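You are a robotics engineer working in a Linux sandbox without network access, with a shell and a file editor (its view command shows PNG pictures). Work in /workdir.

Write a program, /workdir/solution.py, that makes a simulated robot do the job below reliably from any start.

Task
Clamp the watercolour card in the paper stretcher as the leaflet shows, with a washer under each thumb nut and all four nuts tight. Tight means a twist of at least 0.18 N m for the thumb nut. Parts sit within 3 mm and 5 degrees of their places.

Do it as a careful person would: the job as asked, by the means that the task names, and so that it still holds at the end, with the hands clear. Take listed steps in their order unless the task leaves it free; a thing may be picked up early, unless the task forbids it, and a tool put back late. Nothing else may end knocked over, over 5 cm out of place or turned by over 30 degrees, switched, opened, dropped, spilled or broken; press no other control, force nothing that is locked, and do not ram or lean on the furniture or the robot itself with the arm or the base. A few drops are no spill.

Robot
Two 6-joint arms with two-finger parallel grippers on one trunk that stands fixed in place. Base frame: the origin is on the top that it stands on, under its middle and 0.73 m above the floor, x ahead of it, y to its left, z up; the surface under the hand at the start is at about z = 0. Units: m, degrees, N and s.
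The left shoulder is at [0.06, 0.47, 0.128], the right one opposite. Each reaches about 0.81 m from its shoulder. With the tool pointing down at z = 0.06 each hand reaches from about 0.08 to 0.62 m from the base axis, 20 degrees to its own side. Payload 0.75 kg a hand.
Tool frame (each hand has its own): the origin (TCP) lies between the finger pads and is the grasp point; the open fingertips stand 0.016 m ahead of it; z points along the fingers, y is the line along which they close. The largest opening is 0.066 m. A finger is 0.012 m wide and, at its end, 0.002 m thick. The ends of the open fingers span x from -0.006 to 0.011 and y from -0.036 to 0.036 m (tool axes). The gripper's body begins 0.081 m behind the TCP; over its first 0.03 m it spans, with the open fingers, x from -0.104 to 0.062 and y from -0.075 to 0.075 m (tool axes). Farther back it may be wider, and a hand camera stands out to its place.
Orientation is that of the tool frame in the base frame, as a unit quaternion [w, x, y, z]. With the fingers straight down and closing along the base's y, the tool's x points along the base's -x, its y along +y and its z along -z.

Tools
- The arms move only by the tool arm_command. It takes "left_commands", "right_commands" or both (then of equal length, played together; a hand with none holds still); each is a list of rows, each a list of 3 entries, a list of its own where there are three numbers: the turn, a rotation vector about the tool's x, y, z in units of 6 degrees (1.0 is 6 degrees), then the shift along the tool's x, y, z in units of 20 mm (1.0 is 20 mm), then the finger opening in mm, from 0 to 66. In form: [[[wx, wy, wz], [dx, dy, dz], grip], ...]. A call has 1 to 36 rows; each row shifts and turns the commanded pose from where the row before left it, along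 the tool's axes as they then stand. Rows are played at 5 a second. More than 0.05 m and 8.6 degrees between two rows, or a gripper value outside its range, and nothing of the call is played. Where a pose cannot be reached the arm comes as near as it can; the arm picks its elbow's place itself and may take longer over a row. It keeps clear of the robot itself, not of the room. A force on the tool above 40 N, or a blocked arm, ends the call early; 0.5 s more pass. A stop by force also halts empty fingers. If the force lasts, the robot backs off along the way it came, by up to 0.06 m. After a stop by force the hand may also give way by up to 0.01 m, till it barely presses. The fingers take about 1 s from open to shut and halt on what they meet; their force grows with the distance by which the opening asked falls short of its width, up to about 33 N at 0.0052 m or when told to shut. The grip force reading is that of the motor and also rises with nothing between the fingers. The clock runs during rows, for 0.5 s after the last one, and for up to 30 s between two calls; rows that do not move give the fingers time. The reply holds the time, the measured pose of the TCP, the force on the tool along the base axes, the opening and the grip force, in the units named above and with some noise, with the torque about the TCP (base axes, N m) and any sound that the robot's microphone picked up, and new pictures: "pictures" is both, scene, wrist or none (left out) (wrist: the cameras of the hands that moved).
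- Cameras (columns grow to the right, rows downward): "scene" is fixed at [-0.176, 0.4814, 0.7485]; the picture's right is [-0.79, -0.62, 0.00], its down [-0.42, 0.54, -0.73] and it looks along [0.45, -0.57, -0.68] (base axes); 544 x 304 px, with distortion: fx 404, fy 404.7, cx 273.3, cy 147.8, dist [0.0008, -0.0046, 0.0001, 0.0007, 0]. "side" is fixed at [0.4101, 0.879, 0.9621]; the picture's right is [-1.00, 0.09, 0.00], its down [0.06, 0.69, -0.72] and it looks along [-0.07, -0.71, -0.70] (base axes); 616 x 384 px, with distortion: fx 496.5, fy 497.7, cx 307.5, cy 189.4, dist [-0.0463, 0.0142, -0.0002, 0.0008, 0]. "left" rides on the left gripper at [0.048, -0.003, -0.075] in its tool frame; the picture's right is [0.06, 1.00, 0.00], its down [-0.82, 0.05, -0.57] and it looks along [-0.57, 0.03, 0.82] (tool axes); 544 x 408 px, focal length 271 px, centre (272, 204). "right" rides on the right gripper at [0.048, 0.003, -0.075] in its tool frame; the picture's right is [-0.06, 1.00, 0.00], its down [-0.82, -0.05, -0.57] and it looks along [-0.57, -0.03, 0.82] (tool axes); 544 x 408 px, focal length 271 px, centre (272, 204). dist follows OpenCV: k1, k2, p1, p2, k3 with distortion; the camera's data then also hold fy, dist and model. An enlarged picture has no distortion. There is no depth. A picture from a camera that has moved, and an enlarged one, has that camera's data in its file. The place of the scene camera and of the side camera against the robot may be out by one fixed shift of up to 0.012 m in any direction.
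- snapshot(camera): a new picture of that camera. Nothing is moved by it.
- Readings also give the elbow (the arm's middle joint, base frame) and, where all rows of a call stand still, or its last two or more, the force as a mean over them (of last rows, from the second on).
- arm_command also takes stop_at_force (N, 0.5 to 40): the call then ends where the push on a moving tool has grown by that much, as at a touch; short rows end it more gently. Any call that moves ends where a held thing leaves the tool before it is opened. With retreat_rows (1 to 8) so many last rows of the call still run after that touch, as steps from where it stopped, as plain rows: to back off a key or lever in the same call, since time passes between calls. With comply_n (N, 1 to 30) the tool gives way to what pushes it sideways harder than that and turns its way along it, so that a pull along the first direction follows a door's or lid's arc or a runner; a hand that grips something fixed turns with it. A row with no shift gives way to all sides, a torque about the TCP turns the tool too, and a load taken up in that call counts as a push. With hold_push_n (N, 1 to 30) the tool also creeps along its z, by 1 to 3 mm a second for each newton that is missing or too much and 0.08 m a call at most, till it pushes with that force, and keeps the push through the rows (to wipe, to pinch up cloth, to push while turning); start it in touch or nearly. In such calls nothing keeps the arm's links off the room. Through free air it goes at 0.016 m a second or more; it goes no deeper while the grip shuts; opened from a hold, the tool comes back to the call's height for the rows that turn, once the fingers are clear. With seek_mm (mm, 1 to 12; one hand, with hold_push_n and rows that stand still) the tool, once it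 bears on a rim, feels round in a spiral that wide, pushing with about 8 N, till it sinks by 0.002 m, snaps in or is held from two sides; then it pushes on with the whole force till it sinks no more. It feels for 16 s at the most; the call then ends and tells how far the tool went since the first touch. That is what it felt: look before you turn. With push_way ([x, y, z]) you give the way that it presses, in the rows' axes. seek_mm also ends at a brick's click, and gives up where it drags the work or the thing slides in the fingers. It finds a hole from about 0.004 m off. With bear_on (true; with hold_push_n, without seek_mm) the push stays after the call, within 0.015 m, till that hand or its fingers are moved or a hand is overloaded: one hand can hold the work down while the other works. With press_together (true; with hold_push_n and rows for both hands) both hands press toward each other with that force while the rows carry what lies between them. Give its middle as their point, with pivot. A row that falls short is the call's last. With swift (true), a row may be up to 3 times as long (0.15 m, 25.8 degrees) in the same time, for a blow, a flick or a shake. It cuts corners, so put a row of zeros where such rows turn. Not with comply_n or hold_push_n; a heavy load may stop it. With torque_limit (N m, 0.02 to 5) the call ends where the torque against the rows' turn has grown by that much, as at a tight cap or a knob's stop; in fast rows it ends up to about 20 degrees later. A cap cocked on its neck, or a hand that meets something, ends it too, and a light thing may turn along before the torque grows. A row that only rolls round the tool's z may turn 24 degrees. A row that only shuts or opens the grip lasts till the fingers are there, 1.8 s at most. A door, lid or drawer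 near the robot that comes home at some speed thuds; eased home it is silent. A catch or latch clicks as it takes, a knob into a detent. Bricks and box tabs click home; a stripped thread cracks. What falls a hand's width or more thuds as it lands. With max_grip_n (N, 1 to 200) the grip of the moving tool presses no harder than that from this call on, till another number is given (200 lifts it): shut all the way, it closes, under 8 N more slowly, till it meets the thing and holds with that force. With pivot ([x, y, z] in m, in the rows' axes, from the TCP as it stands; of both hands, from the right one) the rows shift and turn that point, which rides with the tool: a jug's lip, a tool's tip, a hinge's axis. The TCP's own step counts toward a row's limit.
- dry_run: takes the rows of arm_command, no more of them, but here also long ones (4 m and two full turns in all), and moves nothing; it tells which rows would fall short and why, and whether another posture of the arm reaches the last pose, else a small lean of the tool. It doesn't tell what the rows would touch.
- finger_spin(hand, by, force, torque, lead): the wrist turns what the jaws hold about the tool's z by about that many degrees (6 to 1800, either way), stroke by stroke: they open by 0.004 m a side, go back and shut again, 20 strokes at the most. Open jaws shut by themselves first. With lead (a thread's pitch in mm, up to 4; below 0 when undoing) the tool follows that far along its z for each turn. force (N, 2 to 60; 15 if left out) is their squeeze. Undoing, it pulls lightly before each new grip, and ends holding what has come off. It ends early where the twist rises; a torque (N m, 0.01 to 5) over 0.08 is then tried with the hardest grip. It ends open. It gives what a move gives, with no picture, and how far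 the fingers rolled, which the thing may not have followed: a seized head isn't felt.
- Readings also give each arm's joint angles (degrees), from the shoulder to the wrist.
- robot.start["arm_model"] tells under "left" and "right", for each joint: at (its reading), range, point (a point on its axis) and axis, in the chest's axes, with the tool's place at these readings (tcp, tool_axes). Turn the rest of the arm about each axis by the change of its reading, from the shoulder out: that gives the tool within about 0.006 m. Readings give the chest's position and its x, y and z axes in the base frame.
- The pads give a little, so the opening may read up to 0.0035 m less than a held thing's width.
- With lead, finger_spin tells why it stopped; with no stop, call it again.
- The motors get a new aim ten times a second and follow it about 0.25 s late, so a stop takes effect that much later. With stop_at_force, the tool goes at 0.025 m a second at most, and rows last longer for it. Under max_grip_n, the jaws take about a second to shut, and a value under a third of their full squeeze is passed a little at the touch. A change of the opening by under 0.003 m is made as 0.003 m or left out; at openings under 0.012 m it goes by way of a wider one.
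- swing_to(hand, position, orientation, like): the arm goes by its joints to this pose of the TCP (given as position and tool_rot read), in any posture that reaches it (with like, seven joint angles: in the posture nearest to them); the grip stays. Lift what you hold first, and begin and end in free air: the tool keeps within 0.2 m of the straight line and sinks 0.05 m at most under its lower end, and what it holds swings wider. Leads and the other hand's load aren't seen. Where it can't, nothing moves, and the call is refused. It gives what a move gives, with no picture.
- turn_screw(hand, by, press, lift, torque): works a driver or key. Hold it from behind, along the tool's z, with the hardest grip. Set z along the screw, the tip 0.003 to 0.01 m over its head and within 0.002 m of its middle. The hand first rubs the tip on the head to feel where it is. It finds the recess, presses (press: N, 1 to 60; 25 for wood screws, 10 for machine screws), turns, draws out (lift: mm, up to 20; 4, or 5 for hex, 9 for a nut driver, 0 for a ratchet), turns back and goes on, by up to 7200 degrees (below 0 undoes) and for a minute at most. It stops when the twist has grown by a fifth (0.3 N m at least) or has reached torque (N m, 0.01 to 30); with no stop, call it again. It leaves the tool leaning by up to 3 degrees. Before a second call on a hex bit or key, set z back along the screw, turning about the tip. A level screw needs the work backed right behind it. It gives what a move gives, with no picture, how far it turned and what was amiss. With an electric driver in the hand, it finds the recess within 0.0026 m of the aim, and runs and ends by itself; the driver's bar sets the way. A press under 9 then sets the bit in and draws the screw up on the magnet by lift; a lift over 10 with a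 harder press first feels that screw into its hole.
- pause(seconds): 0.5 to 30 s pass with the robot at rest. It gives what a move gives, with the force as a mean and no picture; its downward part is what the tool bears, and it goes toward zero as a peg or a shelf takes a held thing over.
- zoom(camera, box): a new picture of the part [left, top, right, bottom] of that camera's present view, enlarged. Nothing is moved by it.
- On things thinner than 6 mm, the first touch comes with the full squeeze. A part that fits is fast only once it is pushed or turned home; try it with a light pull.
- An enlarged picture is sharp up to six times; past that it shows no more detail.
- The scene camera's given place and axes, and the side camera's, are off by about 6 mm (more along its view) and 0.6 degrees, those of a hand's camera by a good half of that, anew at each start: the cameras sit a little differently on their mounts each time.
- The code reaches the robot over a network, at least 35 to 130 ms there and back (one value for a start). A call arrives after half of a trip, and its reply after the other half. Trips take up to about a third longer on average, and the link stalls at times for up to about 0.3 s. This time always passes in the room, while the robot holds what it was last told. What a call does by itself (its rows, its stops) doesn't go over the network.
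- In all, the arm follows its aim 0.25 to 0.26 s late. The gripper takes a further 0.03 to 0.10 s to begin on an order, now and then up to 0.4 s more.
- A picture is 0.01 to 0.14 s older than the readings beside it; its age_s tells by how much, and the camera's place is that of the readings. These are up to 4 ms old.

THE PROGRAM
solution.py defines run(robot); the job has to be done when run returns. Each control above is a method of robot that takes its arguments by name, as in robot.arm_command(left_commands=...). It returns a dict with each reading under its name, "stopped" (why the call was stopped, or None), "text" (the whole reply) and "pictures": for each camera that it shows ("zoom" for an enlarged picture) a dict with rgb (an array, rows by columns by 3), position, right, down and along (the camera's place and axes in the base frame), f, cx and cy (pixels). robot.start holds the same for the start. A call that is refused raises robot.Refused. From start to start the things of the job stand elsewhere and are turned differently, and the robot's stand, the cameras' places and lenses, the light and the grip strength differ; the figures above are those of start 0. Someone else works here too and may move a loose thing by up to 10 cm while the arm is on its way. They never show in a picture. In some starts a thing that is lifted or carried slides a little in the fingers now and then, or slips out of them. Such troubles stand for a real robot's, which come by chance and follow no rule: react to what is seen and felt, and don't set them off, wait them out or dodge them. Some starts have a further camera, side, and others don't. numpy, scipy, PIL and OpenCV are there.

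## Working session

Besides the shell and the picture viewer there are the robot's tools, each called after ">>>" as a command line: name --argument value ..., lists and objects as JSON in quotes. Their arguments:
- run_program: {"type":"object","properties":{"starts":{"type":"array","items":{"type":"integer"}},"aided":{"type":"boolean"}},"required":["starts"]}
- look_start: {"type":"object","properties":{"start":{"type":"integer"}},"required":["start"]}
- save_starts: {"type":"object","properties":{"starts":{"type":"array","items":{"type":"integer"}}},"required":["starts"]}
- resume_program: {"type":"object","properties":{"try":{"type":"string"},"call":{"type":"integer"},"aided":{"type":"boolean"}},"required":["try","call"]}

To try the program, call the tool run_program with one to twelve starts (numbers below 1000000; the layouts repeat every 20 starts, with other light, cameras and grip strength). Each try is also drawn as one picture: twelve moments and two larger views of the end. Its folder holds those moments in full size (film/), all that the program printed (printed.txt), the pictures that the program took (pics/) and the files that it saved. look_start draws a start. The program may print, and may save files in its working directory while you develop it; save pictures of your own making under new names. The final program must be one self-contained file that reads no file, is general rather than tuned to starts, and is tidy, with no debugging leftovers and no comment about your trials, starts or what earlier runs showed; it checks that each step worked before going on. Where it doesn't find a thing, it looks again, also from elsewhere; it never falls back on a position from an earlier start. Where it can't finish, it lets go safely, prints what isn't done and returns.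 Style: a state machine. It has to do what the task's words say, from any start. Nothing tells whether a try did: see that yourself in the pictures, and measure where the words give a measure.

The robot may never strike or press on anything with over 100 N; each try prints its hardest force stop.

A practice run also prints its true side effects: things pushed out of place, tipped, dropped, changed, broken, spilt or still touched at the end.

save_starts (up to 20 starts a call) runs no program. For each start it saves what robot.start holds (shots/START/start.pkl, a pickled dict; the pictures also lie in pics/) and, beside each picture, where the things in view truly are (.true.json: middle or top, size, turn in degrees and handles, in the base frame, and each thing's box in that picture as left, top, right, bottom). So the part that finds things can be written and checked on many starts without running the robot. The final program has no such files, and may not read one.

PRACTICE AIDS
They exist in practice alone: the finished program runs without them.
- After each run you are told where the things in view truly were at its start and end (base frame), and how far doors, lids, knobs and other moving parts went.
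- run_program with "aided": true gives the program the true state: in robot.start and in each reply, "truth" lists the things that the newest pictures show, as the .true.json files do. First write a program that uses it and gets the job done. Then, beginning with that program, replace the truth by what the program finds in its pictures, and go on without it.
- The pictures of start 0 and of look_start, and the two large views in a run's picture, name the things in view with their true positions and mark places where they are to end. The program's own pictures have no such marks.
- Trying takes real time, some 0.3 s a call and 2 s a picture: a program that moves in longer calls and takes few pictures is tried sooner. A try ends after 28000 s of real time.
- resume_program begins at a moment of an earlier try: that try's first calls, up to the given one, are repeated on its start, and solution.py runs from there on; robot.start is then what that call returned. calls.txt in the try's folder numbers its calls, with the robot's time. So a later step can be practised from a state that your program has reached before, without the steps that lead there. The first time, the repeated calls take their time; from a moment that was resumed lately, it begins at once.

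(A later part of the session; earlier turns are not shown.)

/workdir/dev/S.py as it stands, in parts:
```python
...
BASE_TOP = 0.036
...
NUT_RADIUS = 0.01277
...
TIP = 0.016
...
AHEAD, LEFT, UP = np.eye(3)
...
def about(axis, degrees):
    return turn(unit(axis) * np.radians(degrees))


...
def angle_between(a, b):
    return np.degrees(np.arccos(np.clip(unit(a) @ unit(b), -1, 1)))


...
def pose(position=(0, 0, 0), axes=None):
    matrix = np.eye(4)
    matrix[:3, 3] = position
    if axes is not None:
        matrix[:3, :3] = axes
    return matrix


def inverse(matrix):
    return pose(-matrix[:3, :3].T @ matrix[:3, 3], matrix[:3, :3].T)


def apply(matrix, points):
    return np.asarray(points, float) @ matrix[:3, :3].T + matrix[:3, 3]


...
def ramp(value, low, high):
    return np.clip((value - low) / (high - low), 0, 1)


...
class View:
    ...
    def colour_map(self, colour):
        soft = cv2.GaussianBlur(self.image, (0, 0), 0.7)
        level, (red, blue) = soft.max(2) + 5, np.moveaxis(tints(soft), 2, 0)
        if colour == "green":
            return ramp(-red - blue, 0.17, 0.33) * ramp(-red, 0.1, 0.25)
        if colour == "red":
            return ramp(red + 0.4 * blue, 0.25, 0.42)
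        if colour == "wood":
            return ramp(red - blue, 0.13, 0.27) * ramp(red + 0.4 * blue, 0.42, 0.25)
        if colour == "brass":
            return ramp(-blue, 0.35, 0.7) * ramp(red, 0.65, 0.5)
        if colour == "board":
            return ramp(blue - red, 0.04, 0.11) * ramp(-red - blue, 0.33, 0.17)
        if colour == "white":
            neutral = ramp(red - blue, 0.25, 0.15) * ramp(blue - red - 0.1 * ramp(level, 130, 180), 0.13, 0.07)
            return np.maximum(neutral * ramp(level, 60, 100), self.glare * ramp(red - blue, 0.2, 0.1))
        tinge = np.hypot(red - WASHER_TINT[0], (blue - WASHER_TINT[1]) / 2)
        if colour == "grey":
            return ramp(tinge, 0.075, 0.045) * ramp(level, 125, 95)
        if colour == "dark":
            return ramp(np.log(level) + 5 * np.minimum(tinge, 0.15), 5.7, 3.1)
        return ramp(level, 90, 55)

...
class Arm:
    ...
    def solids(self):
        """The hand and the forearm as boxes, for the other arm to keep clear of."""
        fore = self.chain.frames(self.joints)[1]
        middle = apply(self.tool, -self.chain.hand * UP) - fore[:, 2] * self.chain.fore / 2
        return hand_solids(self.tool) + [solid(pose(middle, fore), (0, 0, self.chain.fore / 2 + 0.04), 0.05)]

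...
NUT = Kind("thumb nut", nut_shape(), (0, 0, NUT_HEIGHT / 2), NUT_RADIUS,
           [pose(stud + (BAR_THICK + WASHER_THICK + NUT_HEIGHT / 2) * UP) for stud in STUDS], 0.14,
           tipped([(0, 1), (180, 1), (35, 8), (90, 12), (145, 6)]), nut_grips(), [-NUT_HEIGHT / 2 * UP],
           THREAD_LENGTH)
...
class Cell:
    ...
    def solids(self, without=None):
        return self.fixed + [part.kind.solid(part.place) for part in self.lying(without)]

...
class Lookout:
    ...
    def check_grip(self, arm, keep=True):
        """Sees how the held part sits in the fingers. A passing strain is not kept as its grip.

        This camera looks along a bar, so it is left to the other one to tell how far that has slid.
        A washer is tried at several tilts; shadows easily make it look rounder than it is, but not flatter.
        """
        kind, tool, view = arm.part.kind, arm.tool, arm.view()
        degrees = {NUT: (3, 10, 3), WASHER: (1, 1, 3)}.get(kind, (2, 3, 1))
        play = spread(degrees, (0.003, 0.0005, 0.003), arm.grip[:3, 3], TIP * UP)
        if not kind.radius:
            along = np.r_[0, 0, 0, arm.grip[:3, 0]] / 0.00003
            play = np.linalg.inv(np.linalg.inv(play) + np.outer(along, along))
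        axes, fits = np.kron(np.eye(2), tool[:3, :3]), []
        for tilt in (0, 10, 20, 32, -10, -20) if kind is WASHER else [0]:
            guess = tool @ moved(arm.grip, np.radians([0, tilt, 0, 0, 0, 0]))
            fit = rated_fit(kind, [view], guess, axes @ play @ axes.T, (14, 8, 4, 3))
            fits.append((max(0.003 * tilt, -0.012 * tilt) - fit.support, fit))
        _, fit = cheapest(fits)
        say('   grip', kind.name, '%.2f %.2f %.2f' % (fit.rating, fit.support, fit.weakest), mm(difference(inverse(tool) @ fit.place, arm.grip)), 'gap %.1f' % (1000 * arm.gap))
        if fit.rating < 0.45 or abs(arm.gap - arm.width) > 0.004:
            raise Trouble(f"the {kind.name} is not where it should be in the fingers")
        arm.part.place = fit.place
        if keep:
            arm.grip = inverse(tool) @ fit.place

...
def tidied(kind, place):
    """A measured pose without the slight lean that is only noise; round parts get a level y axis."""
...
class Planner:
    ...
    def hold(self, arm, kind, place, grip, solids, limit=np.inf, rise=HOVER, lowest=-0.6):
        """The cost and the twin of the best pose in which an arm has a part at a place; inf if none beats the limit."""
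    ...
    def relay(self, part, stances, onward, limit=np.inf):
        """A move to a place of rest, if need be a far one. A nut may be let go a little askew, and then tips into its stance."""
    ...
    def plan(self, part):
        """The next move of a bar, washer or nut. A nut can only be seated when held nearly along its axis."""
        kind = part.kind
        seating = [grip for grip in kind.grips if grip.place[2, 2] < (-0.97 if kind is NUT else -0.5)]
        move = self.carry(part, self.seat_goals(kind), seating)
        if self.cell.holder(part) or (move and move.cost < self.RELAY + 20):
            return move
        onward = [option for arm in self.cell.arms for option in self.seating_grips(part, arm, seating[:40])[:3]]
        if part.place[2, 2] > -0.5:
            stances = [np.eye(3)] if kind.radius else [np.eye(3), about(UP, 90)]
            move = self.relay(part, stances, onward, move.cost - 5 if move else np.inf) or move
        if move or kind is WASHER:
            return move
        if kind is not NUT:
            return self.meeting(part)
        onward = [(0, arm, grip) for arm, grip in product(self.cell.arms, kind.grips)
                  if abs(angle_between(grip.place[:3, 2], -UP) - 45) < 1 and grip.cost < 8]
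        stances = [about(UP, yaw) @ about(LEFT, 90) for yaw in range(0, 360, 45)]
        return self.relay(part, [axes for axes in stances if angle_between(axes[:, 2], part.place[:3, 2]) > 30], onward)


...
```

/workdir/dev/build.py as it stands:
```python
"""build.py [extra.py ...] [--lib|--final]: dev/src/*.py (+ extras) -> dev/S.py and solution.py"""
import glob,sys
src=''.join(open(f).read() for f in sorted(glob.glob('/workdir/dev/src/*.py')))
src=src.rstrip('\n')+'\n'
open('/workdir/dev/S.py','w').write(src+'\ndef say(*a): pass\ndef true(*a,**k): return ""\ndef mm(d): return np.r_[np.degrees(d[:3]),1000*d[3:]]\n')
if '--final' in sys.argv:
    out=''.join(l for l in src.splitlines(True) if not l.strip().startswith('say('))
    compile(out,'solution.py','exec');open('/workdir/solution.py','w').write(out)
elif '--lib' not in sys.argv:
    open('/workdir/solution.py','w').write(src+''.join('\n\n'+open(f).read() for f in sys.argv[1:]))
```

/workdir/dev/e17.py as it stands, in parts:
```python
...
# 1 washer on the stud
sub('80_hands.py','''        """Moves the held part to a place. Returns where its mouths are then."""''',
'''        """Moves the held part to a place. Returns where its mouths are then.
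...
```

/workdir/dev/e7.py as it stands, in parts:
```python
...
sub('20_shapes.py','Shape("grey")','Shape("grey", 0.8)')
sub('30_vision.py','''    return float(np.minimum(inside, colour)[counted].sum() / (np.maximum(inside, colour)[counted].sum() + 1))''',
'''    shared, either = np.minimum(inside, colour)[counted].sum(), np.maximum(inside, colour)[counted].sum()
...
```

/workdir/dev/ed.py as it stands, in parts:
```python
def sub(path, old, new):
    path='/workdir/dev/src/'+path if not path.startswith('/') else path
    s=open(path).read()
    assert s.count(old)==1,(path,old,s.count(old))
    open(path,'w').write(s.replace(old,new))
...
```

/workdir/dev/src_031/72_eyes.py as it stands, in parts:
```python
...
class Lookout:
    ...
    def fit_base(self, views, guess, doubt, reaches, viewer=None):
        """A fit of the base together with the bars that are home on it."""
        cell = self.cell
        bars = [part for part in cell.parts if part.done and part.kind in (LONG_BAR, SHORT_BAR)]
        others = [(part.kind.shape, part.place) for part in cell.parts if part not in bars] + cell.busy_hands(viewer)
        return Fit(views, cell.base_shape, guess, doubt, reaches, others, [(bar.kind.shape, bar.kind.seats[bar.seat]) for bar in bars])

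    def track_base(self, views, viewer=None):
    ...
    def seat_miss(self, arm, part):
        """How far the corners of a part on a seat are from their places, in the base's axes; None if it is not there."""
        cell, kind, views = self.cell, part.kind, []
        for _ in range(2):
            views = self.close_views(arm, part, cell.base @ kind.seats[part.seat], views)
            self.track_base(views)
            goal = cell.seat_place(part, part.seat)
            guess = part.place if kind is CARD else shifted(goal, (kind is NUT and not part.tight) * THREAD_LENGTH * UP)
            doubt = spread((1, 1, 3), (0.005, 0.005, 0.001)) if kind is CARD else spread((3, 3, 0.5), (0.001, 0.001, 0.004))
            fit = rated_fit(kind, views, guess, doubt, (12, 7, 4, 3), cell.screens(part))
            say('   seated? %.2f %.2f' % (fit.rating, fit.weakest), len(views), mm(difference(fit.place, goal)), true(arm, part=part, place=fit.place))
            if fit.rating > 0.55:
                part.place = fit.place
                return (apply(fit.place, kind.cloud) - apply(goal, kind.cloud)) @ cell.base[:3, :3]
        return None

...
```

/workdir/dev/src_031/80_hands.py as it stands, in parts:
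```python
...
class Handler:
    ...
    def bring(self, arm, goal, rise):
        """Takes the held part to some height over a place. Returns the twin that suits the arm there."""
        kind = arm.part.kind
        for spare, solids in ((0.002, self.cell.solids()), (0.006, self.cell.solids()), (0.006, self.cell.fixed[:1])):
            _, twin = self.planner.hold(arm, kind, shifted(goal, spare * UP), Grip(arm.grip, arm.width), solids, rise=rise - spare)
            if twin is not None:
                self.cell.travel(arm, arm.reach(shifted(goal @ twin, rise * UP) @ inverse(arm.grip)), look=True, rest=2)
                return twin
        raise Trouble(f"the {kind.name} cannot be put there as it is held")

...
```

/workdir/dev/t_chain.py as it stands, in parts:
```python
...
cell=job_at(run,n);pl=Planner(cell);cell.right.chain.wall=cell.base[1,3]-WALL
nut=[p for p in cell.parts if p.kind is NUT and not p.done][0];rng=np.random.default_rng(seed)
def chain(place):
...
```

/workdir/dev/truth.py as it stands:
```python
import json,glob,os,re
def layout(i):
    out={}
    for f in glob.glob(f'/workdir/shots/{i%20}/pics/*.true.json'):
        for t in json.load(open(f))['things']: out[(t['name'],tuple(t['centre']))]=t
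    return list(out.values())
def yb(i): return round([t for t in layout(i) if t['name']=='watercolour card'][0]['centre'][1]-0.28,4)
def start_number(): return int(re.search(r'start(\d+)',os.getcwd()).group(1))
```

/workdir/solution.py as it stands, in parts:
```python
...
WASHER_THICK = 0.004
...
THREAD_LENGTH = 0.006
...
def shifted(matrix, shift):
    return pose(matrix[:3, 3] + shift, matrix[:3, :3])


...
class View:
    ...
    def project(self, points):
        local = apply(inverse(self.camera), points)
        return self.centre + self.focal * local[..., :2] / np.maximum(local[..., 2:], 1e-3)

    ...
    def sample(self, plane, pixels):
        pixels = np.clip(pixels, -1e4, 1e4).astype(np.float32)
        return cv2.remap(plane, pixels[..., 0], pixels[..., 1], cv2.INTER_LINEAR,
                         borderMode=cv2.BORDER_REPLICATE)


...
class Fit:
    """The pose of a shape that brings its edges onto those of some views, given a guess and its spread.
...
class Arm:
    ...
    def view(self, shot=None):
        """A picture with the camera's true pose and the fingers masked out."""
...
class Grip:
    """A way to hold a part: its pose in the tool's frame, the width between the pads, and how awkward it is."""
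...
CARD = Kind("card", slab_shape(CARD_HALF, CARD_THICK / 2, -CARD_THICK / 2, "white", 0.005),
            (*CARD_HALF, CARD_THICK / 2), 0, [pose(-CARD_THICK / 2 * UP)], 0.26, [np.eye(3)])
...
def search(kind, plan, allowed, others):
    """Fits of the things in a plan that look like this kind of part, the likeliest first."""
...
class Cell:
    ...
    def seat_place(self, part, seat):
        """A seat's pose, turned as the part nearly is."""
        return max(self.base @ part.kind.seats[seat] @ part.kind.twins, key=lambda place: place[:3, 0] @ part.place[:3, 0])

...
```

```bash
cd /workdir/dev; cat ed.py; cat > e20.py <<'EOF'
from ed import *
sub('30_vision','''            return ramp(tinge, 0.075, 0.045) * ramp(level, 125, 95)''','''            return ramp(tinge * ramp(level, 0, 35), 0.075, 0.045) * ramp(level, 125, 95)''')
sub('72_eyes','''        if fit.rating < 0.45 or abs(arm.gap - arm.width) > 0.004:''','''        if (fit.rating < 0.45 and fit.support < 0.6) or abs(arm.gap - arm.width) > 0.004:''')
sub('75_plan','''        """The next move of a bar, washer or nut. A nut can only be seated when held nearly along its axis."""''','''        """The next move of a bar, washer or nut.

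        A nut can only be seated when held nearly along its axis. It is turned over by way of its side;
        where it lies too cramped for that, it is first moved as it is.
        """''')
sub('75_plan','''        return self.relay(part, [axes for axes in stances if angle_between(axes[:, 2], part.place[:3, 2]) > 30], onward)
''','''        move = self.relay(part, [axes for axes in stances if angle_between(axes[:, 2], part.place[:3, 2]) > 30], onward)
        if move or part.place[2, 2] > -0.5:
            return move
        return self.relay(part, [about(LEFT, 180)], [(0, arm, grip) for arm, grip in product(self.cell.arms, kind.grips)
                                                     if abs(angle_between(grip.place[:3, 2], UP) - 45) < 1])
''')
EOF
python3 e20.py && python3 build.py --lib && cat > t_chan.py <<'EOF'
import sys
sys.argv=[sys.argv[0],*sys.argv[1:3],'0','-1']
exec(open('t_chain.py').read())
for y in (-0.1,0.0,0.11,0.2,0.3):
  for x in (0.174,0.18):
    for tilt,h in ((180,0),(0,0),(90,0),(90,90)):
        if x>0.175 and tilt!=180: continue
        chain(tidied(NUT,pose(apply(cell.base,(x,y,-BASE_TOP+(NUT_RADIUS if tilt==90 else 0.008))),about(UP,h)@about(LEFT,tilt))))
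EOF
timeout 560 python3 t_chan.py 031_start144 858
```

```text
def sub(path, old, new):
    path='/workdir/dev/src/'+path if not path.startswith('/') else path
    s=open(path).read()
    assert s.count(old)==1,(path,old,s.count(old))
    open(path,'w').write(s.replace(old,new))
def cut(path, start, end, new):
    """replace from start marker up to (not including) end marker (None = end of file)"""
    path='/workdir/dev/src/'+path if not path.startswith('/') else path
    s=open(path).read()
    assert s.count(start)==1,(path,start,s.count(start))
    i=s.index(start);j=len(s) if end is None else s.index(end,i+1)
    open(path,'w').write(s[:i]+new+s[j:])
[ 0.18  0.11 -0.03] 180.0
all 3 ['r p-165 d7.9 c58', 'r p-165 d5.9 c56', 'r p-165 d3.9 c56']
no leaflet 3 ['r p-165 d7.9 c57', 'r p-165 d5.9 c56', 'r p-165 d3.9 c56']
table only 37 ['l p-140 d5.4 c14', 'l p-145 d5.5 c32', 'l p145 d5.5 c28', 'l p130 d3.1 c9', 'l p135 d3.3 c5', 'l p-140 d3.4 c14', 'l p140 d3.4 c9', 'l p-145 d3.5 c30', 'l p145 d3.5 c26', 'r p-155 d7.8 c7', 'r p-160 d7.8 c10', 'r p-165 d7.9 c24', 'r p-140 d5.4 c9', 'r p-145 d5.5 c8', 'r p145 d5.5 c4', 'r p-150 d5.7 c8', 'r p150 d5.7 c4', 'r p-155 d5.8 c7', 'r p155 d5.8 c3', 'r p-160 d5.8 c10', 'r p130 d3.1 c10', 'r p160 d5.8 c5', 'r p-165 d5.9 c24', 'r p135 d3.3 c9', 'r p165 d5.9 c20', 'r p-140 d3.4 c9', 'r p140 d3.4 c7', 'r p-145 d3.5 c8', 'r p145 d3.5 c4', 'r p-150 d3.7 c8', 'r p150 d3.7 c4', 'r p-155 d3.8 c7', 'r p155 d3.8 c3', 'r p-160 d3.8 c10', 'r p160 d3.8 c5', 'r p-165 d3.9 c24', 'r p165 d3.9 c20']Traceback (most recent call last):
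  File "/workdir/dev/e20.py", line 2, in <module>
    sub('30_vision','''            return ramp(tinge, 0.075, 0.045) * ramp(level, 125, 95)''','''            return ramp(tinge * ramp(level, 0, 35), 0.075, 0.045) * ramp(level, 125, 95)''')
    ~~~^^^^^^^^^^^^^^^^^^^^^^^^^^^^^^^^^^^^^^^^^^^^^^^^^^^^^^^^^^^^^^^^^^^^^^^^^^^^^^^^^^^^^^^^^^^^^^^^^^^^^^^^^^^^^^^^^^^^^^^^^^^^^^^^^^^^^^^^^^^^^^^^^^^^^^^^^^^^^^^^^^^^^^^^^^^^^^^^^^^^^^
  File "/workdir/dev/ed.py", line 3, in sub
    s=open(path).read()
      ~~~~^^^^^^
FileNotFoundError: [Errno 2] No such file or directory: '/workdir/dev/src/30_vision'
```

```bash
cd /workdir/dev; sed -i "s/sub('30_vision'/sub('30_vision.py'/; s/sub('72_eyes'/sub('72_eyes.py'/; s/sub('75_plan'/sub('75_plan.py'/" e20.py; python3 e20.py && python3 build.py --lib; cat > t_chan.py <<'EOF'
import sys
sys.argv=[sys.argv[0],*sys.argv[1:3],'0','-1']
exec(open('t_chain.py').read())
for y in (-0.1,0.0,0.11,0.2,0.3):
  for x in (0.174,):
    for tilt,h in ((180,0),(0,0),(90,0),(90,90)):
        chain(tidied(NUT,pose(apply(cell.base,(x,y,-BASE_TOP+(NUT_RADIUS if tilt==90 else 0.008))),about(UP,h)@about(LEFT,tilt))))
EOF
timeout 560 python3 t_chan.py 031_start144 858
```

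```text
(515,-251) t180 h-180: r p-180 (415,-430) t180 > r p-135 (415,-430) t90 > r p40 (385,-430) t0 > r p-10 (424,-38) t0 13s
(515,-251) t0 h0: r p10 (424,-38) t0 0s
(515,-251) t90 h0: r p90 (445,-431) t90 > r p40 (385,-450) t0 > r p-10 (424,-38) t0 4s
(515,-251) t90 h90: NONE 8s
(515,-151) t180 h-180: r p-160 (445,-431) t108 > r p55 (445,-451) t18 > r p-10 (424,-38) t0 10s
(515,-151) t0 h0: r p10 (424,-38) t0 0s
(515,-151) t90 h0: r p95 (446,-311) t90 > r p40 (386,-350) t0 > r p-10 (424,-38) t0 4s
(515,-151) t90 h90: NONE 8s
(516,-41) t180 h-180: NONE 19s
(516,-41) t0 h0: r p20 (416,-330) t0 > r p-10 (424,-38) t0 0s
(516,-41) t90 h0: r p-110 (417,10) t90 > l p45 (327,30) t18 > r p-10 (424,-38) t0 7s
(516,-41) t90 h90: NONE 9s
(516,49) t180 h-180: l p-160 (268,130) t108 > l p60 (237,70) t18 > r p-10 (424,-38) t0 12s
(516,49) t0 h0: l p25 (327,30) t0 > r p-10 (424,-38) t0 0s
(516,49) t90 h0: l p105 (268,130) t90 > l p-45 (267,10) t0 > r p-10 (424,-38) t0 5s
(516,49) t90 h90: NONE 9s
(517,149) t180 h-180: l p-160 (268,130) t108 > l p60 (237,70) t18 > r p-10 (424,-38) t0 11s
(517,149) t0 h0: l p-15 (327,30) t0 > r p-10 (424,-38) t0 0s
(517,149) t90 h0: l p-105 (268,130) t90 > r p40 (236,-310) t0 > r p-10 (424,-38) t0 5s
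(517,149) t90 h90: NONE 9s
```

```bash
cd /workdir/dev; cat > t_chan2.py <<'EOF'
import sys
sys.argv=[sys.argv[0],'031_start144','858','0','-1']
exec(open('t_chain.py').read())
p0=nut.place[:3,3].copy()
print(apply(inverse(cell.base),p0)*1000)
chain(pose(p0,about(LEFT,180)))
for y in (0.06,0.08,0.1,0.12,0.14,0.16):
    nut.place=pose(apply(cell.base,(0.174,y,-BASE_TOP+0.008)),about(LEFT,180))
    out=[]
    for arm in cell.arms:
        for g in NUT.grips:
            c,tw=pl.hold(arm,NUT,nut.place,g,cell.solids(nut))
            if c<np.inf:
                gp=g.place[:3,2];out.append('%s p%.0f d%.1f c%.0f'%(arm.name[0],np.degrees(np.arctan2(gp[0],-gp[2])),1000*(TIP-g.place[2,3]),c))
    print(y,out[:6])
EOF
timeout 560 python3 t_chan2.py
```

```text
[175.09 108.37 -27.23]
(517,-43) t180 h0: r p-165 (415,-430) t180 > r p-135 (415,-430) t90 > r p40 (385,-430) t0 > r p-10 (424,-38) t0 15s
0.06 ['r p-175 d8.0 c35', 'r p-165 d5.9 c8', 'r p165 d5.9 c10', 'r p-170 d6.0 c14', 'r p-175 d6.0 c34', 'r p-165 d3.9 c8']
0.08 ['r p-165 d5.9 c14', 'r p165 d5.9 c17', 'r p-170 d6.0 c32', 'r p-165 d3.9 c14', 'r p165 d3.9 c17', 'r p-170 d4.0 c32']
0.1 ['r p-165 d5.9 c33', 'r p165 d5.9 c39', 'r p-165 d3.9 c33', 'r p165 d3.9 c38']
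0.12 []
0.14 []
0.16 []
```

```bash
cd /workdir/dev; cat src/50_arm.py src/82_card.py src/85_nuts.py
```

```text
# ---------------------------------------------------------------- an arm

class Trouble(Exception):
    """A step did not go as planned."""


class Arm:
    """One arm with its fingers and its camera. All poses here are true ones, after calibration.

    The joints are soft and have friction, so each is commanded ahead of where it should stand:
    by its droop under gravity, and by half its dead band in the way it is going.
    """

    BAND = np.radians([0.27, 0.6, 0.42, 0.1, 0.17, 0.3])
    DROOP = np.radians([0, -2.4, -2.1, 0, 0, 0])
    STRIDE = np.radians([3.5, 3.5, 4, 6, 6, 7])

    def __init__(self, robot, name):
        self.robot, self.name = robot, name
        start = robot.start
        picture = start["pictures"][name]
        self.chain = Chain(start["arm_model"][name], start["chest position"])
        self.calibration = Calibration(self.chain, inverse(self.reading(start)) @ picture_pose(picture))
        self.gains = white_gains(picture["rgb"])
        self.opening = WIDE_OPEN
        self.command, self.anchored = None, False
        self.bias, self.way = np.zeros(6), np.zeros(6)
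        self.sightings = []
        self.part = self.grip = self.width = None
        self.note(start)
        self.frame = self.view()

    def reading(self, reply):
        w, x, y, z = reply[self.name + "_tool_rot"]
        return pose(reply[self.name + "_position"], Rotation.from_quat([x, y, z, w]).as_matrix())

    def note(self, reply):
        """Takes in a reply; the camera's pose is finer than the other readings."""
        self.reply = reply
        self.picture = (reply.get("pictures") or {}).get(self.name)
        read = self.reading(reply)
        if self.picture is not None:
            read = picture_pose(self.picture) @ inverse(self.calibration.lens)
        self.joints = self.chain.solve(read)
        self.gap = reply[self.name + "_finger_gap"]
        self.force = np.array(reply[self.name + "_force"], float)
        self.torque = np.array(reply[self.name + "_ft_torque"], float)

    @property
    def tool(self):
        return self.calibration.tool(self.joints)

    def solids(self):
        """The hand and the forearm as boxes, for the other arm to keep clear of."""
        fore = self.chain.frames(self.joints)[1]
        middle = apply(self.tool, -self.chain.hand * UP) - fore[:, 2] * self.chain.fore / 2
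        return hand_solids(self.tool) + [solid(pose(middle, fore), (0, 0, self.chain.fore / 2 + 0.04), 0.05)]

    def solve(self, tool, room=0.0):
        """The joints for a pose, or None where it is out of reach."""
        joints = self.calibration.joints(tool)
        return joints if self.chain.room(joints) >= room else None

    def strain(self, tools):
        """How awkward each of a stack of poses is; inf where it is out of reach."""
        errors = self.calibration.errors
        return self.chain.strain(self.chain.solve(inverse(self.calibration.mounting(errors)) @ tools) - errors[:6])

    def reach(self, tool):
        joints = self.solve(tool, -1.0)
        if joints is None:
            raise Trouble(f"the {self.name} arm cannot reach that far")
        return joints

    def effort(self, joints):
        """How far it is to these joints, in degrees of the slowest one."""
        return np.degrees(np.abs((joints - self.joints) * self.STRIDE[0] / self.STRIDE).max())

    def droop(self, joints):
        return self.DROOP * self.chain.levers(joints) + self.bias

    def anchor(self):
        """Gives the arm an absolute command where it stands, so that rows can count from it."""
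        self.command, self.way = self.joints + self.droop(self.joints), np.zeros(6)
        self.anchored = True
        aim = self.chain.forward(self.command)
        x, y, z, w = Rotation.from_matrix(aim[:3, :3]).as_quat().tolist()
        self.note(self.robot.swing_to(hand=self.name, position=aim[:3, 3].tolist(), orientation=[w, x, y, z],
                                      like=list(self.reply[self.name + "_joint angles"])))

    def row(self, start, end):
        step = inverse(start) @ end
        return [(np.degrees(rotvec(step[:3, :3])) / 6).tolist(), (step[:3, 3] / 0.02).tolist(),
                1000 * float(np.clip(self.opening, 0, WIDE_OPEN))]

    def send(self, aims, look=False, **options):
        """Sends commanded poses as rows. Returns why the arm stopped early, or None."""
        rows = [self.row(*pair) for pair in zip(aims, aims[1:])]
        for first in range(0, len(rows), 36):
            pictures = {"pictures": "wrist"} if look and first + 36 >= len(rows) else {}
            self.note(self.robot.arm_command(**{self.name + "_commands": rows[first:first + 36]},
                                             **pictures, **options))
            cause = self.reply["stopped"] or ("out of reach" if "out of reach" in self.reply["text"] else None)
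            if cause:
                self.command, self.way = self.joints + self.droop(self.joints), np.zeros(6)
                self.anchored = False
                if cause == "out of reach":
                    self.chain.refused.append(self.joints)
                if self.part and "left the tool" in cause:
                    self.lose()
                return cause
        return None

    def lose(self):
        """Takes note that the held part has slipped out, and lies somewhere below."""
        self.part.place = levelled(self.tool @ self.grip)
        self.part.place[2, 3] = 0.025
        self.part = None

    def play(self, commands, rest=1, **options):
        """Goes through joint commands, and rests for some rows."""
        aims = [self.chain.forward(self.command)]
        for command in commands:
            aims += between(aims[-1], self.chain.forward(command), 0.045, 8.3)
            self.command = command
        return self.send(aims + aims[-1:] * rest, **options)

    def roll(self, degrees, stride, rest=0, **options):
        """Sets the fingers, then turns the last joint alone."""
        angles = np.linspace(0, degrees, int(abs(degrees) / stride) + 2)
        start = self.chain.forward(self.command)
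        self.command = self.command + np.radians([0, 0, 0, 0, 0, degrees])
        return self.send([start @ pose(axes=about(UP, angle)) for angle in [0, *angles] + [degrees] * rest], **options)

    def telling(self, change):
        """The part of a change of the joints that moves the tool; a nearly straight elbow hardly does."""
        here = self.chain.forward(self.joints)
        slopes = np.array([difference(self.chain.forward(self.joints + step), here) / 1e-6
                           for step in 1e-6 * np.eye(6)]) * (0.1, 0.1, 0.1, 1, 1, 1)
        normal = slopes @ slopes.T
        return np.linalg.solve(normal + 0.02 ** 2 * np.eye(6), normal @ change)

    def follow(self, path, free=True, **options):
        """Takes the joints along a path; in free air, the miss at its end corrects the droop."""
        commands, last = [], self.joints
        for joints in path:
            self.way = np.where(np.abs(joints - last) > np.radians(0.04), np.sign(joints - last), self.way)
            last = joints
            commands.append(joints + self.droop(joints) + self.BAND * self.way)
        cause = self.play(commands, **options)
        if free and not cause and np.linalg.norm(self.force) < TOUCH:
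            self.bias += 0.5 * self.telling(last - self.joints)
        return cause

    def steps(self, start, end):
        count = int(np.abs((end - start) / self.STRIDE).max()) + 1
        return [start + (end - start) * share for share in np.linspace(0, 1, count + 1)[1:]]

    def glide(self, *targets, stride=0.015, **options):
        """Moves the tool along straight lines."""
        tools = [tool for pair in zip((self.tool, *targets), targets) for tool in between(*pair, stride, 5)]
        cause = self.follow([self.reach(tool) for tool in tools], **options)
        if cause:
            raise Trouble(f"the {self.name} arm was stopped: {cause}")

    def rise(self, shift, **options):
        """Draws the hand up and away. At the end of its reach, the shoulder alone lifts it."""
        if not self.anchored:
            self.anchor()
        goal = self.solve(shifted(self.tool, shift))
        if goal is None:
            goal = self.joints - 2 * np.linalg.norm(shift) * np.eye(6)[1]
        cause = self.follow(np.linspace(self.joints, goal, 4)[1:], **options)
        if cause:
            raise Trouble(f"the {self.name} arm was stopped: {cause}")

    def miss(self, target, marks):
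        """How far the worst of some points of the tool is from its place: sideways, and in height."""
        off = apply(target, marks) - apply(self.tool, marks)
        return np.hypot(off[:, 0], off[:, 1]).max(), np.abs(off[:, 2]).max()

    def settle(self, target, marks, sideways=0.0007, height=0.002, tries=6, push=TOUCH):
        """Nudges the tool until those points of it are in their places; eases off where it meets something."""
        goal, bias = self.reach(target), self.bias.copy()
        for attempt in range(tries + 1):
            if np.linalg.norm(self.force) > push:
                self.bias = bias
                return self.relax(look=True)
            if attempt == tries or np.all(np.divide(self.miss(target, marks), (sideways, height)) < 1 + 0.12 * attempt):
                return
            self.follow([self.joints + self.telling(goal - self.joints)], look=True)

    def relax(self, **options):
        """Puts the commands in the middle of the dead bands, where the joints do not creep."""
        self.way = np.zeros(6)
        self.play([self.joints + self.droop(self.joints)], **options)

    def bear(self, shift):
        """Shifts the command alone, so that the arm gives way more readily in that direction."""
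        command = self.chain.solve(shifted(self.chain.forward(self.command), shift))
        self.play([self.command + self.telling(command - self.command)], rest=0)

    def set_fingers(self, opening, squeeze=FULL_SQUEEZE, **options):
        """Opens or shuts the fingers where the hand stands."""
        self.opening = opening
        return self.play([], rest=2, max_grip_n=squeeze, **options)

    def shot(self):
        """The newest picture with the joints and the opening that go with it."""
        if self.picture is None:
            self.play([], look=True)
        return self.picture, self.joints, self.gap

    def view(self, shot=None):
        """A picture with the camera's true pose and the fingers masked out."""
        picture, joints, gap = shot or self.shot()
        tool = self.calibration.tool(joints)
        view = View(picture, self.gains, tool @ self.calibration.eye())
        for side in (-1, 1):
            near, far, back, inner = finger_edges(gap - 0.002, side)
            near, outward = near + (0.001, 0, 0.0007), side * 0.3 * LEFT
            corners = [near, near + side * 0.002 * LEFT, near + 0.028 * back, near + 0.028 * back + outward,
                       far + 0.075 * inner + outward, far + 0.075 * inner, far]
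            cv2.fillPoly(view.blind, [view.project(apply(tool, corners)).astype(np.int32)], 1)
        return view

    def sees(self, tool, points):
        """Which points the camera would show past the open fingers with the tool in this pose."""
        local = apply(inverse(tool @ self.calibration.eye()), points)
        return self.frame.shows(self.frame.project(apply(self.frame.camera, local)), 8)

    def aimed(self, axes, point, row, distance):
        """The tool's pose with these axes whose camera has the point on a row of its picture."""
        eye = self.calibration.eye()
        ray = eye[:3, :3] @ unit([0, row, 1])
        return pose(point - axes @ (eye[:3, 3] + distance * ray), axes)


# ---------------------------------------------------------------- the card

class CardGrip:
    """A pinch on one of the card's short edges, and the hand's poses on the way into it and out of it.

    The hand is too bulky to lie level, so the lower finger first scoops the edge up till the card
    slopes as the hand does. The card is laid down the other way round: far edge first.
    """

    OPENING = 0.03
    BITE = 0.016
    STEEP = 46
    SLOPE = 18

    def __init__(self, end, offset, skew, side):
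        self.edge = pose(axes=about(UP, end)) @ pose((offset, -CARD_HALF[1], -CARD_THICK / 2))
        self.axes = about(UP, skew) @ np.array([-side * AHEAD, side * UP, LEFT]).T
        self.side = side
        self.place = inverse(self.tool(np.eye(4), 0, (0, self.BITE, 0), CARD_THICK))
        self.cost = 200 * abs(offset) + 0.1 * abs(skew)

    def tool(self, card, pitch, tip, opening=OPENING):
        """The hand pitched down against the card, with its lower fingertip at a point counted from the edge."""
        return (card @ self.edge @ pose(tip, about(AHEAD, -pitch) @ self.axes)
                @ pose((-TIP_MIDDLE, self.side * opening / 2, -TIP)))

    def tilted(self, card, slope, span):
        """The card with the held edge raised about a line that far from it."""
        hinge = card @ self.edge @ pose(span * LEFT)
        return hinge @ pose(axes=about(AHEAD, -slope)) @ inverse(hinge) @ card

    def bearing(self, card, slope, span, pitch):
        """The hand pitched so far from level, with the tilted card's edge on its lower pad."""
        return self.tool(self.tilted(card, slope, span), pitch - slope, about(AHEAD, slope - pitch) @ (self.BITE * LEFT))

    def way_in(self, card):
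        return [self.tool(card, self.STEEP, (0, inward, height))
                for inward, height in ((-0.007, 0.03), (-0.007, -0.012), (0.011, -0.012))]

    def scoop(self, card):
        return [self.bearing(card, slope, 0.165, pitch)
                for slope, pitch in ((0, self.STEEP), (8, 36), (self.SLOPE - 1, self.SLOPE))]

    def way_out(self, card):
        span = 2 * CARD_HALF[1]
        return [self.bearing(card, self.SLOPE, span, self.SLOPE), self.bearing(card, 10, span, 38),
                self.tool(card, 58, (0, 0.005, 0.004)), self.tool(card, 58, (0, -0.012, 0.004)),
                self.tool(card, 58, (0, -0.014, 0.04))]


class CardHandler:
    """Takes the card off its rails and lays it on the base."""

    CREEP = 0.002
    LIFT = 0.055

    def __init__(self, cell, lookout):
        self.cell, self.lookout = cell, lookout

    def strain(self, arm, tools, solids):
        """How awkward some poses of the open hand are; inf if it cannot take them all."""
        strain = arm.strain(np.array(tools)).max()
        points, pads = hand_cloud(CardGrip.OPENING)
        room = min(clearance(solids, apply(tool, points), pads) for tool in tools) if strain < np.inf else 0
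        return strain + 12 * ramp(room, 0.005, 0) if room > 0 else np.inf

    def plan(self, card):
        cell, best = self.cell, None
        solids = cell.solids(card)
        for arm, *shape in product(cell.arms, (0, 180), np.arange(-0.05, 0.051, 0.01), range(-40, 41, 10), (1, -1)):
            grip = CardGrip(*shape)
            scoop = grip.scoop(card.place)
            cost = grip.cost + self.strain(arm, [*grip.way_in(card.place), *scoop, shifted(scoop[-1], self.LIFT * UP)], solids)
            for twin in CARD.twins if cost < np.inf else ():
                goal = cell.base @ CARD.seats[0] @ twin
                tools = grip.way_out(goal)
                total = cost + self.strain(arm, [*tools, shifted(tools[0], self.LIFT * UP)], solids) + cell.whim()
                if total < (best.cost if best else np.inf):
                    best = Move(total, arm, grip, np.eye(4), goal, 0)
        return best

    def take(self, card, move):
        cell, arm, grip = self.cell, move.arm, move.grip
        arm.opening = grip.OPENING
        cell.travel(arm, arm.reach(grip.way_in(card.place)[0]), look=True, rest=2)
        self.lookout.confirm(arm, card)
        above, before, under = grip.way_in(card.place)
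        tips = np.array([TIP * UP])
        arm.settle(above, tips, 0.002)
        arm.glide(before, look=True)
        arm.settle(before, tips, 0.002, 0.0015, tries=3)
        say('   before', mm(difference(arm.tool, before)), arm.force)
        self.lookout.confirm(arm, card)
        arm.glide(under, stride=0.006, look=True)
        say('   under', mm(difference(arm.tool, under)), arm.force)
        arm.glide(*grip.scoop(card.place), stride=0.008, look=True)
        say('   scooped', mm(difference(arm.tool, grip.scoop(card.place)[-1])), arm.force)
        arm.set_fingers(0.0, look=True)
        say('   shut gap %.1f' % (1000 * arm.gap))
        if arm.gap > 0.005:
            raise Trouble("the fingers missed the card")
        arm.part, arm.grip, arm.width = card, grip.place, CARD_THICK
        arm.rise(self.LIFT * UP, look=True)

    def lay(self, move, insist=False):
        cell, arm, grip = self.cell, move.arm, move.grip
        sloping = grip.tilted(move.goal, grip.SLOPE, 2 * CARD_HALF[1])
        sloping = shifted(sloping, -self.CREEP * (move.goal @ grip.edge)[:3, 1])
        cell.travel(arm, arm.reach(shifted(sloping, 0.05 * UP) @ inverse(arm.grip)), look=True)
        if not self.lookout.measure(arm) and not insist:
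            raise Trouble("the card is not where it should be in the fingers")
        card, over = arm.part, shifted(sloping, 0.008 * UP) @ inverse(arm.grip)
        arm.glide(shifted(over, 0.03 * UP), look=True)
        arm.settle(shifted(over, 0.03 * UP), apply(arm.grip, CARD.cloud), 0.0015, 0.004)
        arm.glide(over, look=True)
        arm.settle(over, apply(arm.grip, CARD.cloud), 0.001, 0.003)
        say('   over', mm(difference(arm.tool, over)), arm.force)
        arm.glide(shifted(over, -0.006 * UP), stride=0.004, free=False, look=True)
        say('   down', mm(difference(arm.tool, shifted(over, -0.006 * UP))), arm.force)
        slid = inverse(move.goal) @ sloping @ inverse(arm.grip) @ grip.place @ inverse(sloping) @ move.goal
        slid = slid[:3, 3] - self.CREEP * grip.edge[:3, 1]
        arm.part, card.place = None, move.goal
        arm.set_fingers(grip.OPENING, look=True)
        for tool in grip.way_out(move.goal @ pose(slid * (1, 1, 0))):
            arm.glide(tool, stride=0.008, free=False, look=True)
            say('   out', mm(difference(arm.tool, tool)), arm.force)


# ---------------------------------------------------------------- turning the nuts

class Tightener:
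    """Turns a nut down its stud with the last joint, stroke by stroke, and measures the twist at the end.

    That joint's axis passes close to one edge of the pads, where they squeeze a nut out. So the
    hand is centred by sight for each stroke. For the last pull the nut is taken in mid-pad, and
    by the flats on which the last stroke had it.
    """

    LEAN_COST = 2.6
    OPENING = 0.037
    DEPTH = 0.0115
    CLEAR = 0.016
    GRABS = 5
    STROKE = 290
    STROKES = 18
    BEARING = 0.004
    PULLS = 3
    SQUEEZE = 18
    SNUG = 0.12
    AIM = 0.28
    ENOUGH = 0.235

    def __init__(self, cell, lookout):
        self.cell, self.lookout = cell, lookout

    def around(self, nut, axes, offset=0.0):
        """The tool's pose with these axes that has the nut between the fingers."""
        return pose(nut.place[:3, 3], axes) @ pose((-offset, 0, -self.DEPTH))

    def stance(self, nut):
        """The arm that stands best over a nut, and its tool's pose there; far out it has to lean."""
        options = []
        for arm, lean in product(self.cell.arms, range(16)):
            tool = self.around(nut, leaning(heading(nut.place[:3, 3] - arm.chain.shoulder), -lean))
            options.append((arm.strain(np.array([tool, tool @ pose(-HOVER * UP)])).max() + self.LEAN_COST * lean, arm, tool))
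        cost, arm, tool = cheapest(options)
        say('   stance', arm.name, 'cost %.0f lean %.0f' % (cost, angle_between(tool[:3, 2], -UP)))
        if cost == np.inf:
            raise Trouble("neither hand can turn a thumb nut")
        return arm, tool

    def grab(self, arm, nut, axis, offset, squeeze):
        """Brings the open hand down round the nut and shuts it; again, if the arm has settled elsewhere."""
        marks = np.array([self.DEPTH * UP])
        for _ in range(self.GRABS):
            self.lookout.follow_nut(arm, nut)
            tool = self.around(nut, swing(arm.tool[:3, 2], axis) @ arm.tool[:3, :3], offset)
            _, beside, below = apply(inverse(arm.tool), nut.place[:3, 3])
            if abs(beside) > 0.0035 and below > 0.02:
                arm.settle(tool @ pose(-0.02 * UP), marks, 0.002, 0.003)
            arm.settle(tool, marks, 0.0011, 0.0025)
            say('      centred', 1000 * apply(inverse(arm.tool), nut.place[:3, 3]), arm.force, arm.robot.n)
            arm.relax(rest=0)
            arm.set_fingers(0.0, squeeze)
            miss = apply(inverse(arm.tool), nut.place[:3, 3]) - (offset, 0, self.DEPTH)
            say('      shut', 1000 * miss, 'gap %.1f' % (1000 * arm.gap))
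            if abs(arm.gap - 2 * NUT_RADIUS) < 0.004 and (np.abs(miss) < (0.0025, 0.004, 0.004)).all():
                return
            arm.set_fingers(self.OPENING, look=True)
        raise Trouble("the fingers missed a thumb nut")

    def wind_back(self, arm, degrees):
        """Turns the open hand back above the nut. Returns the joint's own friction."""
        if arm.roll(-degrees, 23.9, rest=2, look=True):
            raise Trouble("the fingers caught on something")
        return abs(arm.torque[2])

    def pull(self, arm, friction):
        """Turns on in short steps till the twist is reached, or the pads slip. Returns the twist."""
        start, twists = arm.tool[:3, 3], [0.0]
        for step in range(20):
            stopped = arm.roll(4, 4, rest=3)
            twists.append(arm.torque[2] - friction)
            twist, slip = sorted(twists)[-2], np.linalg.norm(arm.tool[:3, 3] - start)
            if stopped or twist > self.AIM or slip > 0.0035 or (step > 10 and twist < self.SNUG):
                break
        say('   pull', np.array(twists), 'friction %.2f' % friction, 1000 * (arm.tool[:3, 3] - start), 'gap %.1f' % (1000 * arm.gap), true(arm, part=Part(NUT, None), place=arm.tool))
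        return twist

    def stroke(self, arm, nut):
        """Turns the held nut on. Returns whether it is snug.

        Strokes would walk the base over its cleats, so the hand bears toward where the stud stood at first.
        """
        astray = (nut.place[:3, 3] - apply(self.cell.home, STUDS[nut.seat])) * (1, 1, 0)
        arm.bear(-astray / max(1, np.linalg.norm(astray) / self.BEARING))
        return bool(arm.roll(self.STROKE, 12, torque_limit=self.SNUG))

    def tighten(self, nut):
        arm, tool = self.stance(nut)
        arm.opening, axis = self.OPENING, tool[:3, 2]
        self.cell.travel(arm, arm.reach(tool @ pose(-HOVER * UP)), rest=0)
        frictions, pulls, snug = [], [], False
        for _ in range(self.STROKES):
            roll = np.degrees(arm.joints[5])
            if snug:
                self.wind_back(arm, 45 * round((roll + 10) / 45))
                self.grab(arm, nut, axis, TIP_MIDDLE, FULL_SQUEEZE)
                pulls.append(self.pull(arm, np.median(frictions)))
                nut.tight = max(pulls) > (self.AIM if len(pulls) < self.PULLS else self.ENOUGH)
                snug = pulls[-1] > self.SNUG
            else:
                frictions.append(self.wind_back(arm, roll + self.STROKE / 2))
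                self.grab(arm, nut, axis, 0.0013, self.SQUEEZE)
                snug = self.stroke(arm, nut)
                say('   stroke', (arm.reply['stopped'] or '')[:60], 'gap %.1f' % (1000 * arm.gap), arm.force, '%.2f %.2f' % (arm.torque[2], frictions[-1]), true(arm, part=nut, place=arm.tool))
            nut.turned = True
            arm.set_fingers(self.OPENING)
            arm.rise(-(HOVER if nut.tight else self.CLEAR) * axis, rest=0)
            if nut.tight:
                return
        raise Trouble("a thumb nut does not get tight")
```

```bash
cd /workdir; cat dev/build.py; rm -rf dev/src_032; cp -r dev/src dev/src_032; python3 dev/build.py --final; wc solution.py; python3 -m pyflakes solution.py 2>&1 | head; cat > dev/lint.py <<'EOF'
import ast,re,builtins
src=open('/workdir/solution.py').read();tree=ast.parse(src)
words=re.findall(r'[A-Za-z_]\w*',src)
from collections import Counter
C=Counter(words)
for n in ast.walk(tree):
    if isinstance(n,(ast.FunctionDef,ast.ClassDef)) and C[n.name]<2 and not n.name.startswith('__'): print('unused def',n.name)
    if isinstance(n,ast.Assign):
        for t in n.targets:
            for m in ast.walk(t):
                if isinstance(m,ast.Name) and C[m.id]<2 and m.id!='_': print('unused name',m.id)
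                if isinstance(m,ast.Attribute) and C[m.attr]<2: print('unused attr',m.attr)
    if isinstance(n,ast.FunctionDef):
        st=Counter();ld=Counter()
        for m in ast.walk(n):
            if isinstance(m,ast.Name): (st if isinstance(m.ctx,ast.Store) else ld)[m.id]+=1
        for k in st:
            if not ld[k] and k!='_': print('unused local',n.name,k)
        for a in n.args.args:
            if a.arg!='self' and not ld[a.arg]: print('unused arg',n.name,a.arg)
defined={n.name for n in ast.walk(tree) if isinstance(n,(ast.FunctionDef,ast.ClassDef))}|{m.id for m in ast.walk(tree) if isinstance(m,ast.Name) and isinstance(m.ctx,ast.Store)}|{a.arg for a in ast.walk(tree) if isinstance(a,ast.arg)}|{(a.asname or a.name) for n in ast.walk(tree) if isinstance(n,(ast.Import,ast.ImportFrom)) for a in n.names}|{n.name for n in ast.walk(tree) if isinstance(n,ast.ExceptHandler)}
print('undefined',{m.id for m in ast.walk(tree) if isinstance(m,ast.Name)}-defined-set(dir(builtins)))
print('long lines',[(i+1,len(l)) for i,l in enumerate(src.splitlines()) if len(l)>130])
print([w for w in ('say','mm','true','open','truth','enter') if re.search(r'\b'+w+r'\(',src)])
EOF
python3 dev/lint.py
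```

```text
"""build.py [extra.py ...] [--lib|--final]: dev/src/*.py (+ extras) -> dev/S.py and solution.py"""
import glob,sys
src=''.join(open(f).read() for f in sorted(glob.glob('/workdir/dev/src/*.py')))
src=src.rstrip('\n')+'\n'
open('/workdir/dev/S.py','w').write(src+'\ndef say(*a): pass\ndef true(*a,**k): return ""\ndef mm(d): return np.r_[np.degrees(d[:3]),1000*d[3:]]\n')
if '--final' in sys.argv:
    out=''.join(l for l in src.splitlines(True) if not l.strip().startswith('say('))
    compile(out,'solution.py','exec');open('/workdir/solution.py','w').write(out)
elif '--lib' not in sys.argv:
    open('/workdir/solution.py','w').write(src+''.join('\n\n'+open(f).read() for f in sys.argv[1:]))
  2576  15525 129355 solution.py
python3.13: No module named pyflakes
undefined set()
long lines [(1644, 134), (1672, 135), (2003, 131)]
[]
```

```bash
cd /workdir; sed -n '1644p;1672p;2003p' solution.py; cd dev; cat > e21.py <<'EOF'
from ed import *
sub('72_eyes.py','''        return Fit(views, cell.base_shape, guess, doubt, reaches, others, [(bar.kind.shape, bar.kind.seats[bar.seat]) for bar in bars])
''','''        riders = [(bar.kind.shape, bar.kind.seats[bar.seat]) for bar in bars]
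        return Fit(views, cell.base_shape, guess, doubt, reaches, others, riders)
''')
sub('72_eyes.py','''            goal = cell.seat_place(part, part.seat)
            guess = part.place if kind is CARD else shifted(goal, (kind is NUT and not part.tight) * THREAD_LENGTH * UP)
''','''            goal = cell.seat_place(part, part.seat)
            guess = part.place if kind is CARD else shifted(goal, (kind is NUT and not part.tight) * THREAD_LENGTH * UP)
''')
EOF
python3 e21.py; cd ..; python3 dev/build.py --final; python3 dev/lint.py; awk 'length>130{print NR": "$0}' solution.py
```

```text
        stud, face = (np.median(view.sample(view.image[..., 1], view.project(apply(place, points + WASHER_THICK / 2 * UP))[None])) + 5
        return Fit(views, cell.base_shape, guess, doubt, reaches, others, [(bar.kind.shape, bar.kind.seats[bar.seat]) for bar in bars])
            _, twin = self.planner.hold(arm, kind, shifted(goal, spare * UP), Grip(arm.grip, arm.width), solids, rise=rise - spare)
undefined set()
long lines [(1644, 134), (2004, 131)]
[]
1644:         stud, face = (np.median(view.sample(view.image[..., 1], view.project(apply(place, points + WASHER_THICK / 2 * UP))[None])) + 5
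2004:             _, twin = self.planner.hold(arm, kind, shifted(goal, spare * UP), Grip(arm.grip, arm.width), solids, rise=rise - spare)
```

```bash
cd /workdir/dev; cat > e22.py <<'EOF'
from ed import *
sub('72_eyes.py','''        stud, face = (np.median(view.sample(view.image[..., 1], view.project(apply(place, points + WASHER_THICK / 2 * UP))[None])) + 5
                      for points in (behind + 0.13 * rim, 0.7 * rim))
''','''        top = place @ pose(WASHER_THICK / 2 * UP)
        stud, face = (np.median(view.sample(view.image[..., 1], view.project(apply(top, points))[None])) + 5
                      for points in (behind + 0.13 * rim, 0.7 * rim))
''')
sub('80_hands.py','''        kind = arm.part.kind
        for spare, solids in (''','''        kind, grip = arm.part.kind, Grip(arm.grip, arm.width)
        for spare, solids in (''')
sub('80_hands.py','''shifted(goal, spare * UP), Grip(arm.grip, arm.width), solids, rise''','''shifted(goal, spare * UP), grip, solids, rise''')
EOF
python3 e22.py; cd ..; python3 dev/build.py --final; python3 dev/lint.py; rm -rf dev/src_032; cp -r dev/src dev/src_032; cp solution.py dev/final_032.py
```

```text
undefined set()
long lines []
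[]
```

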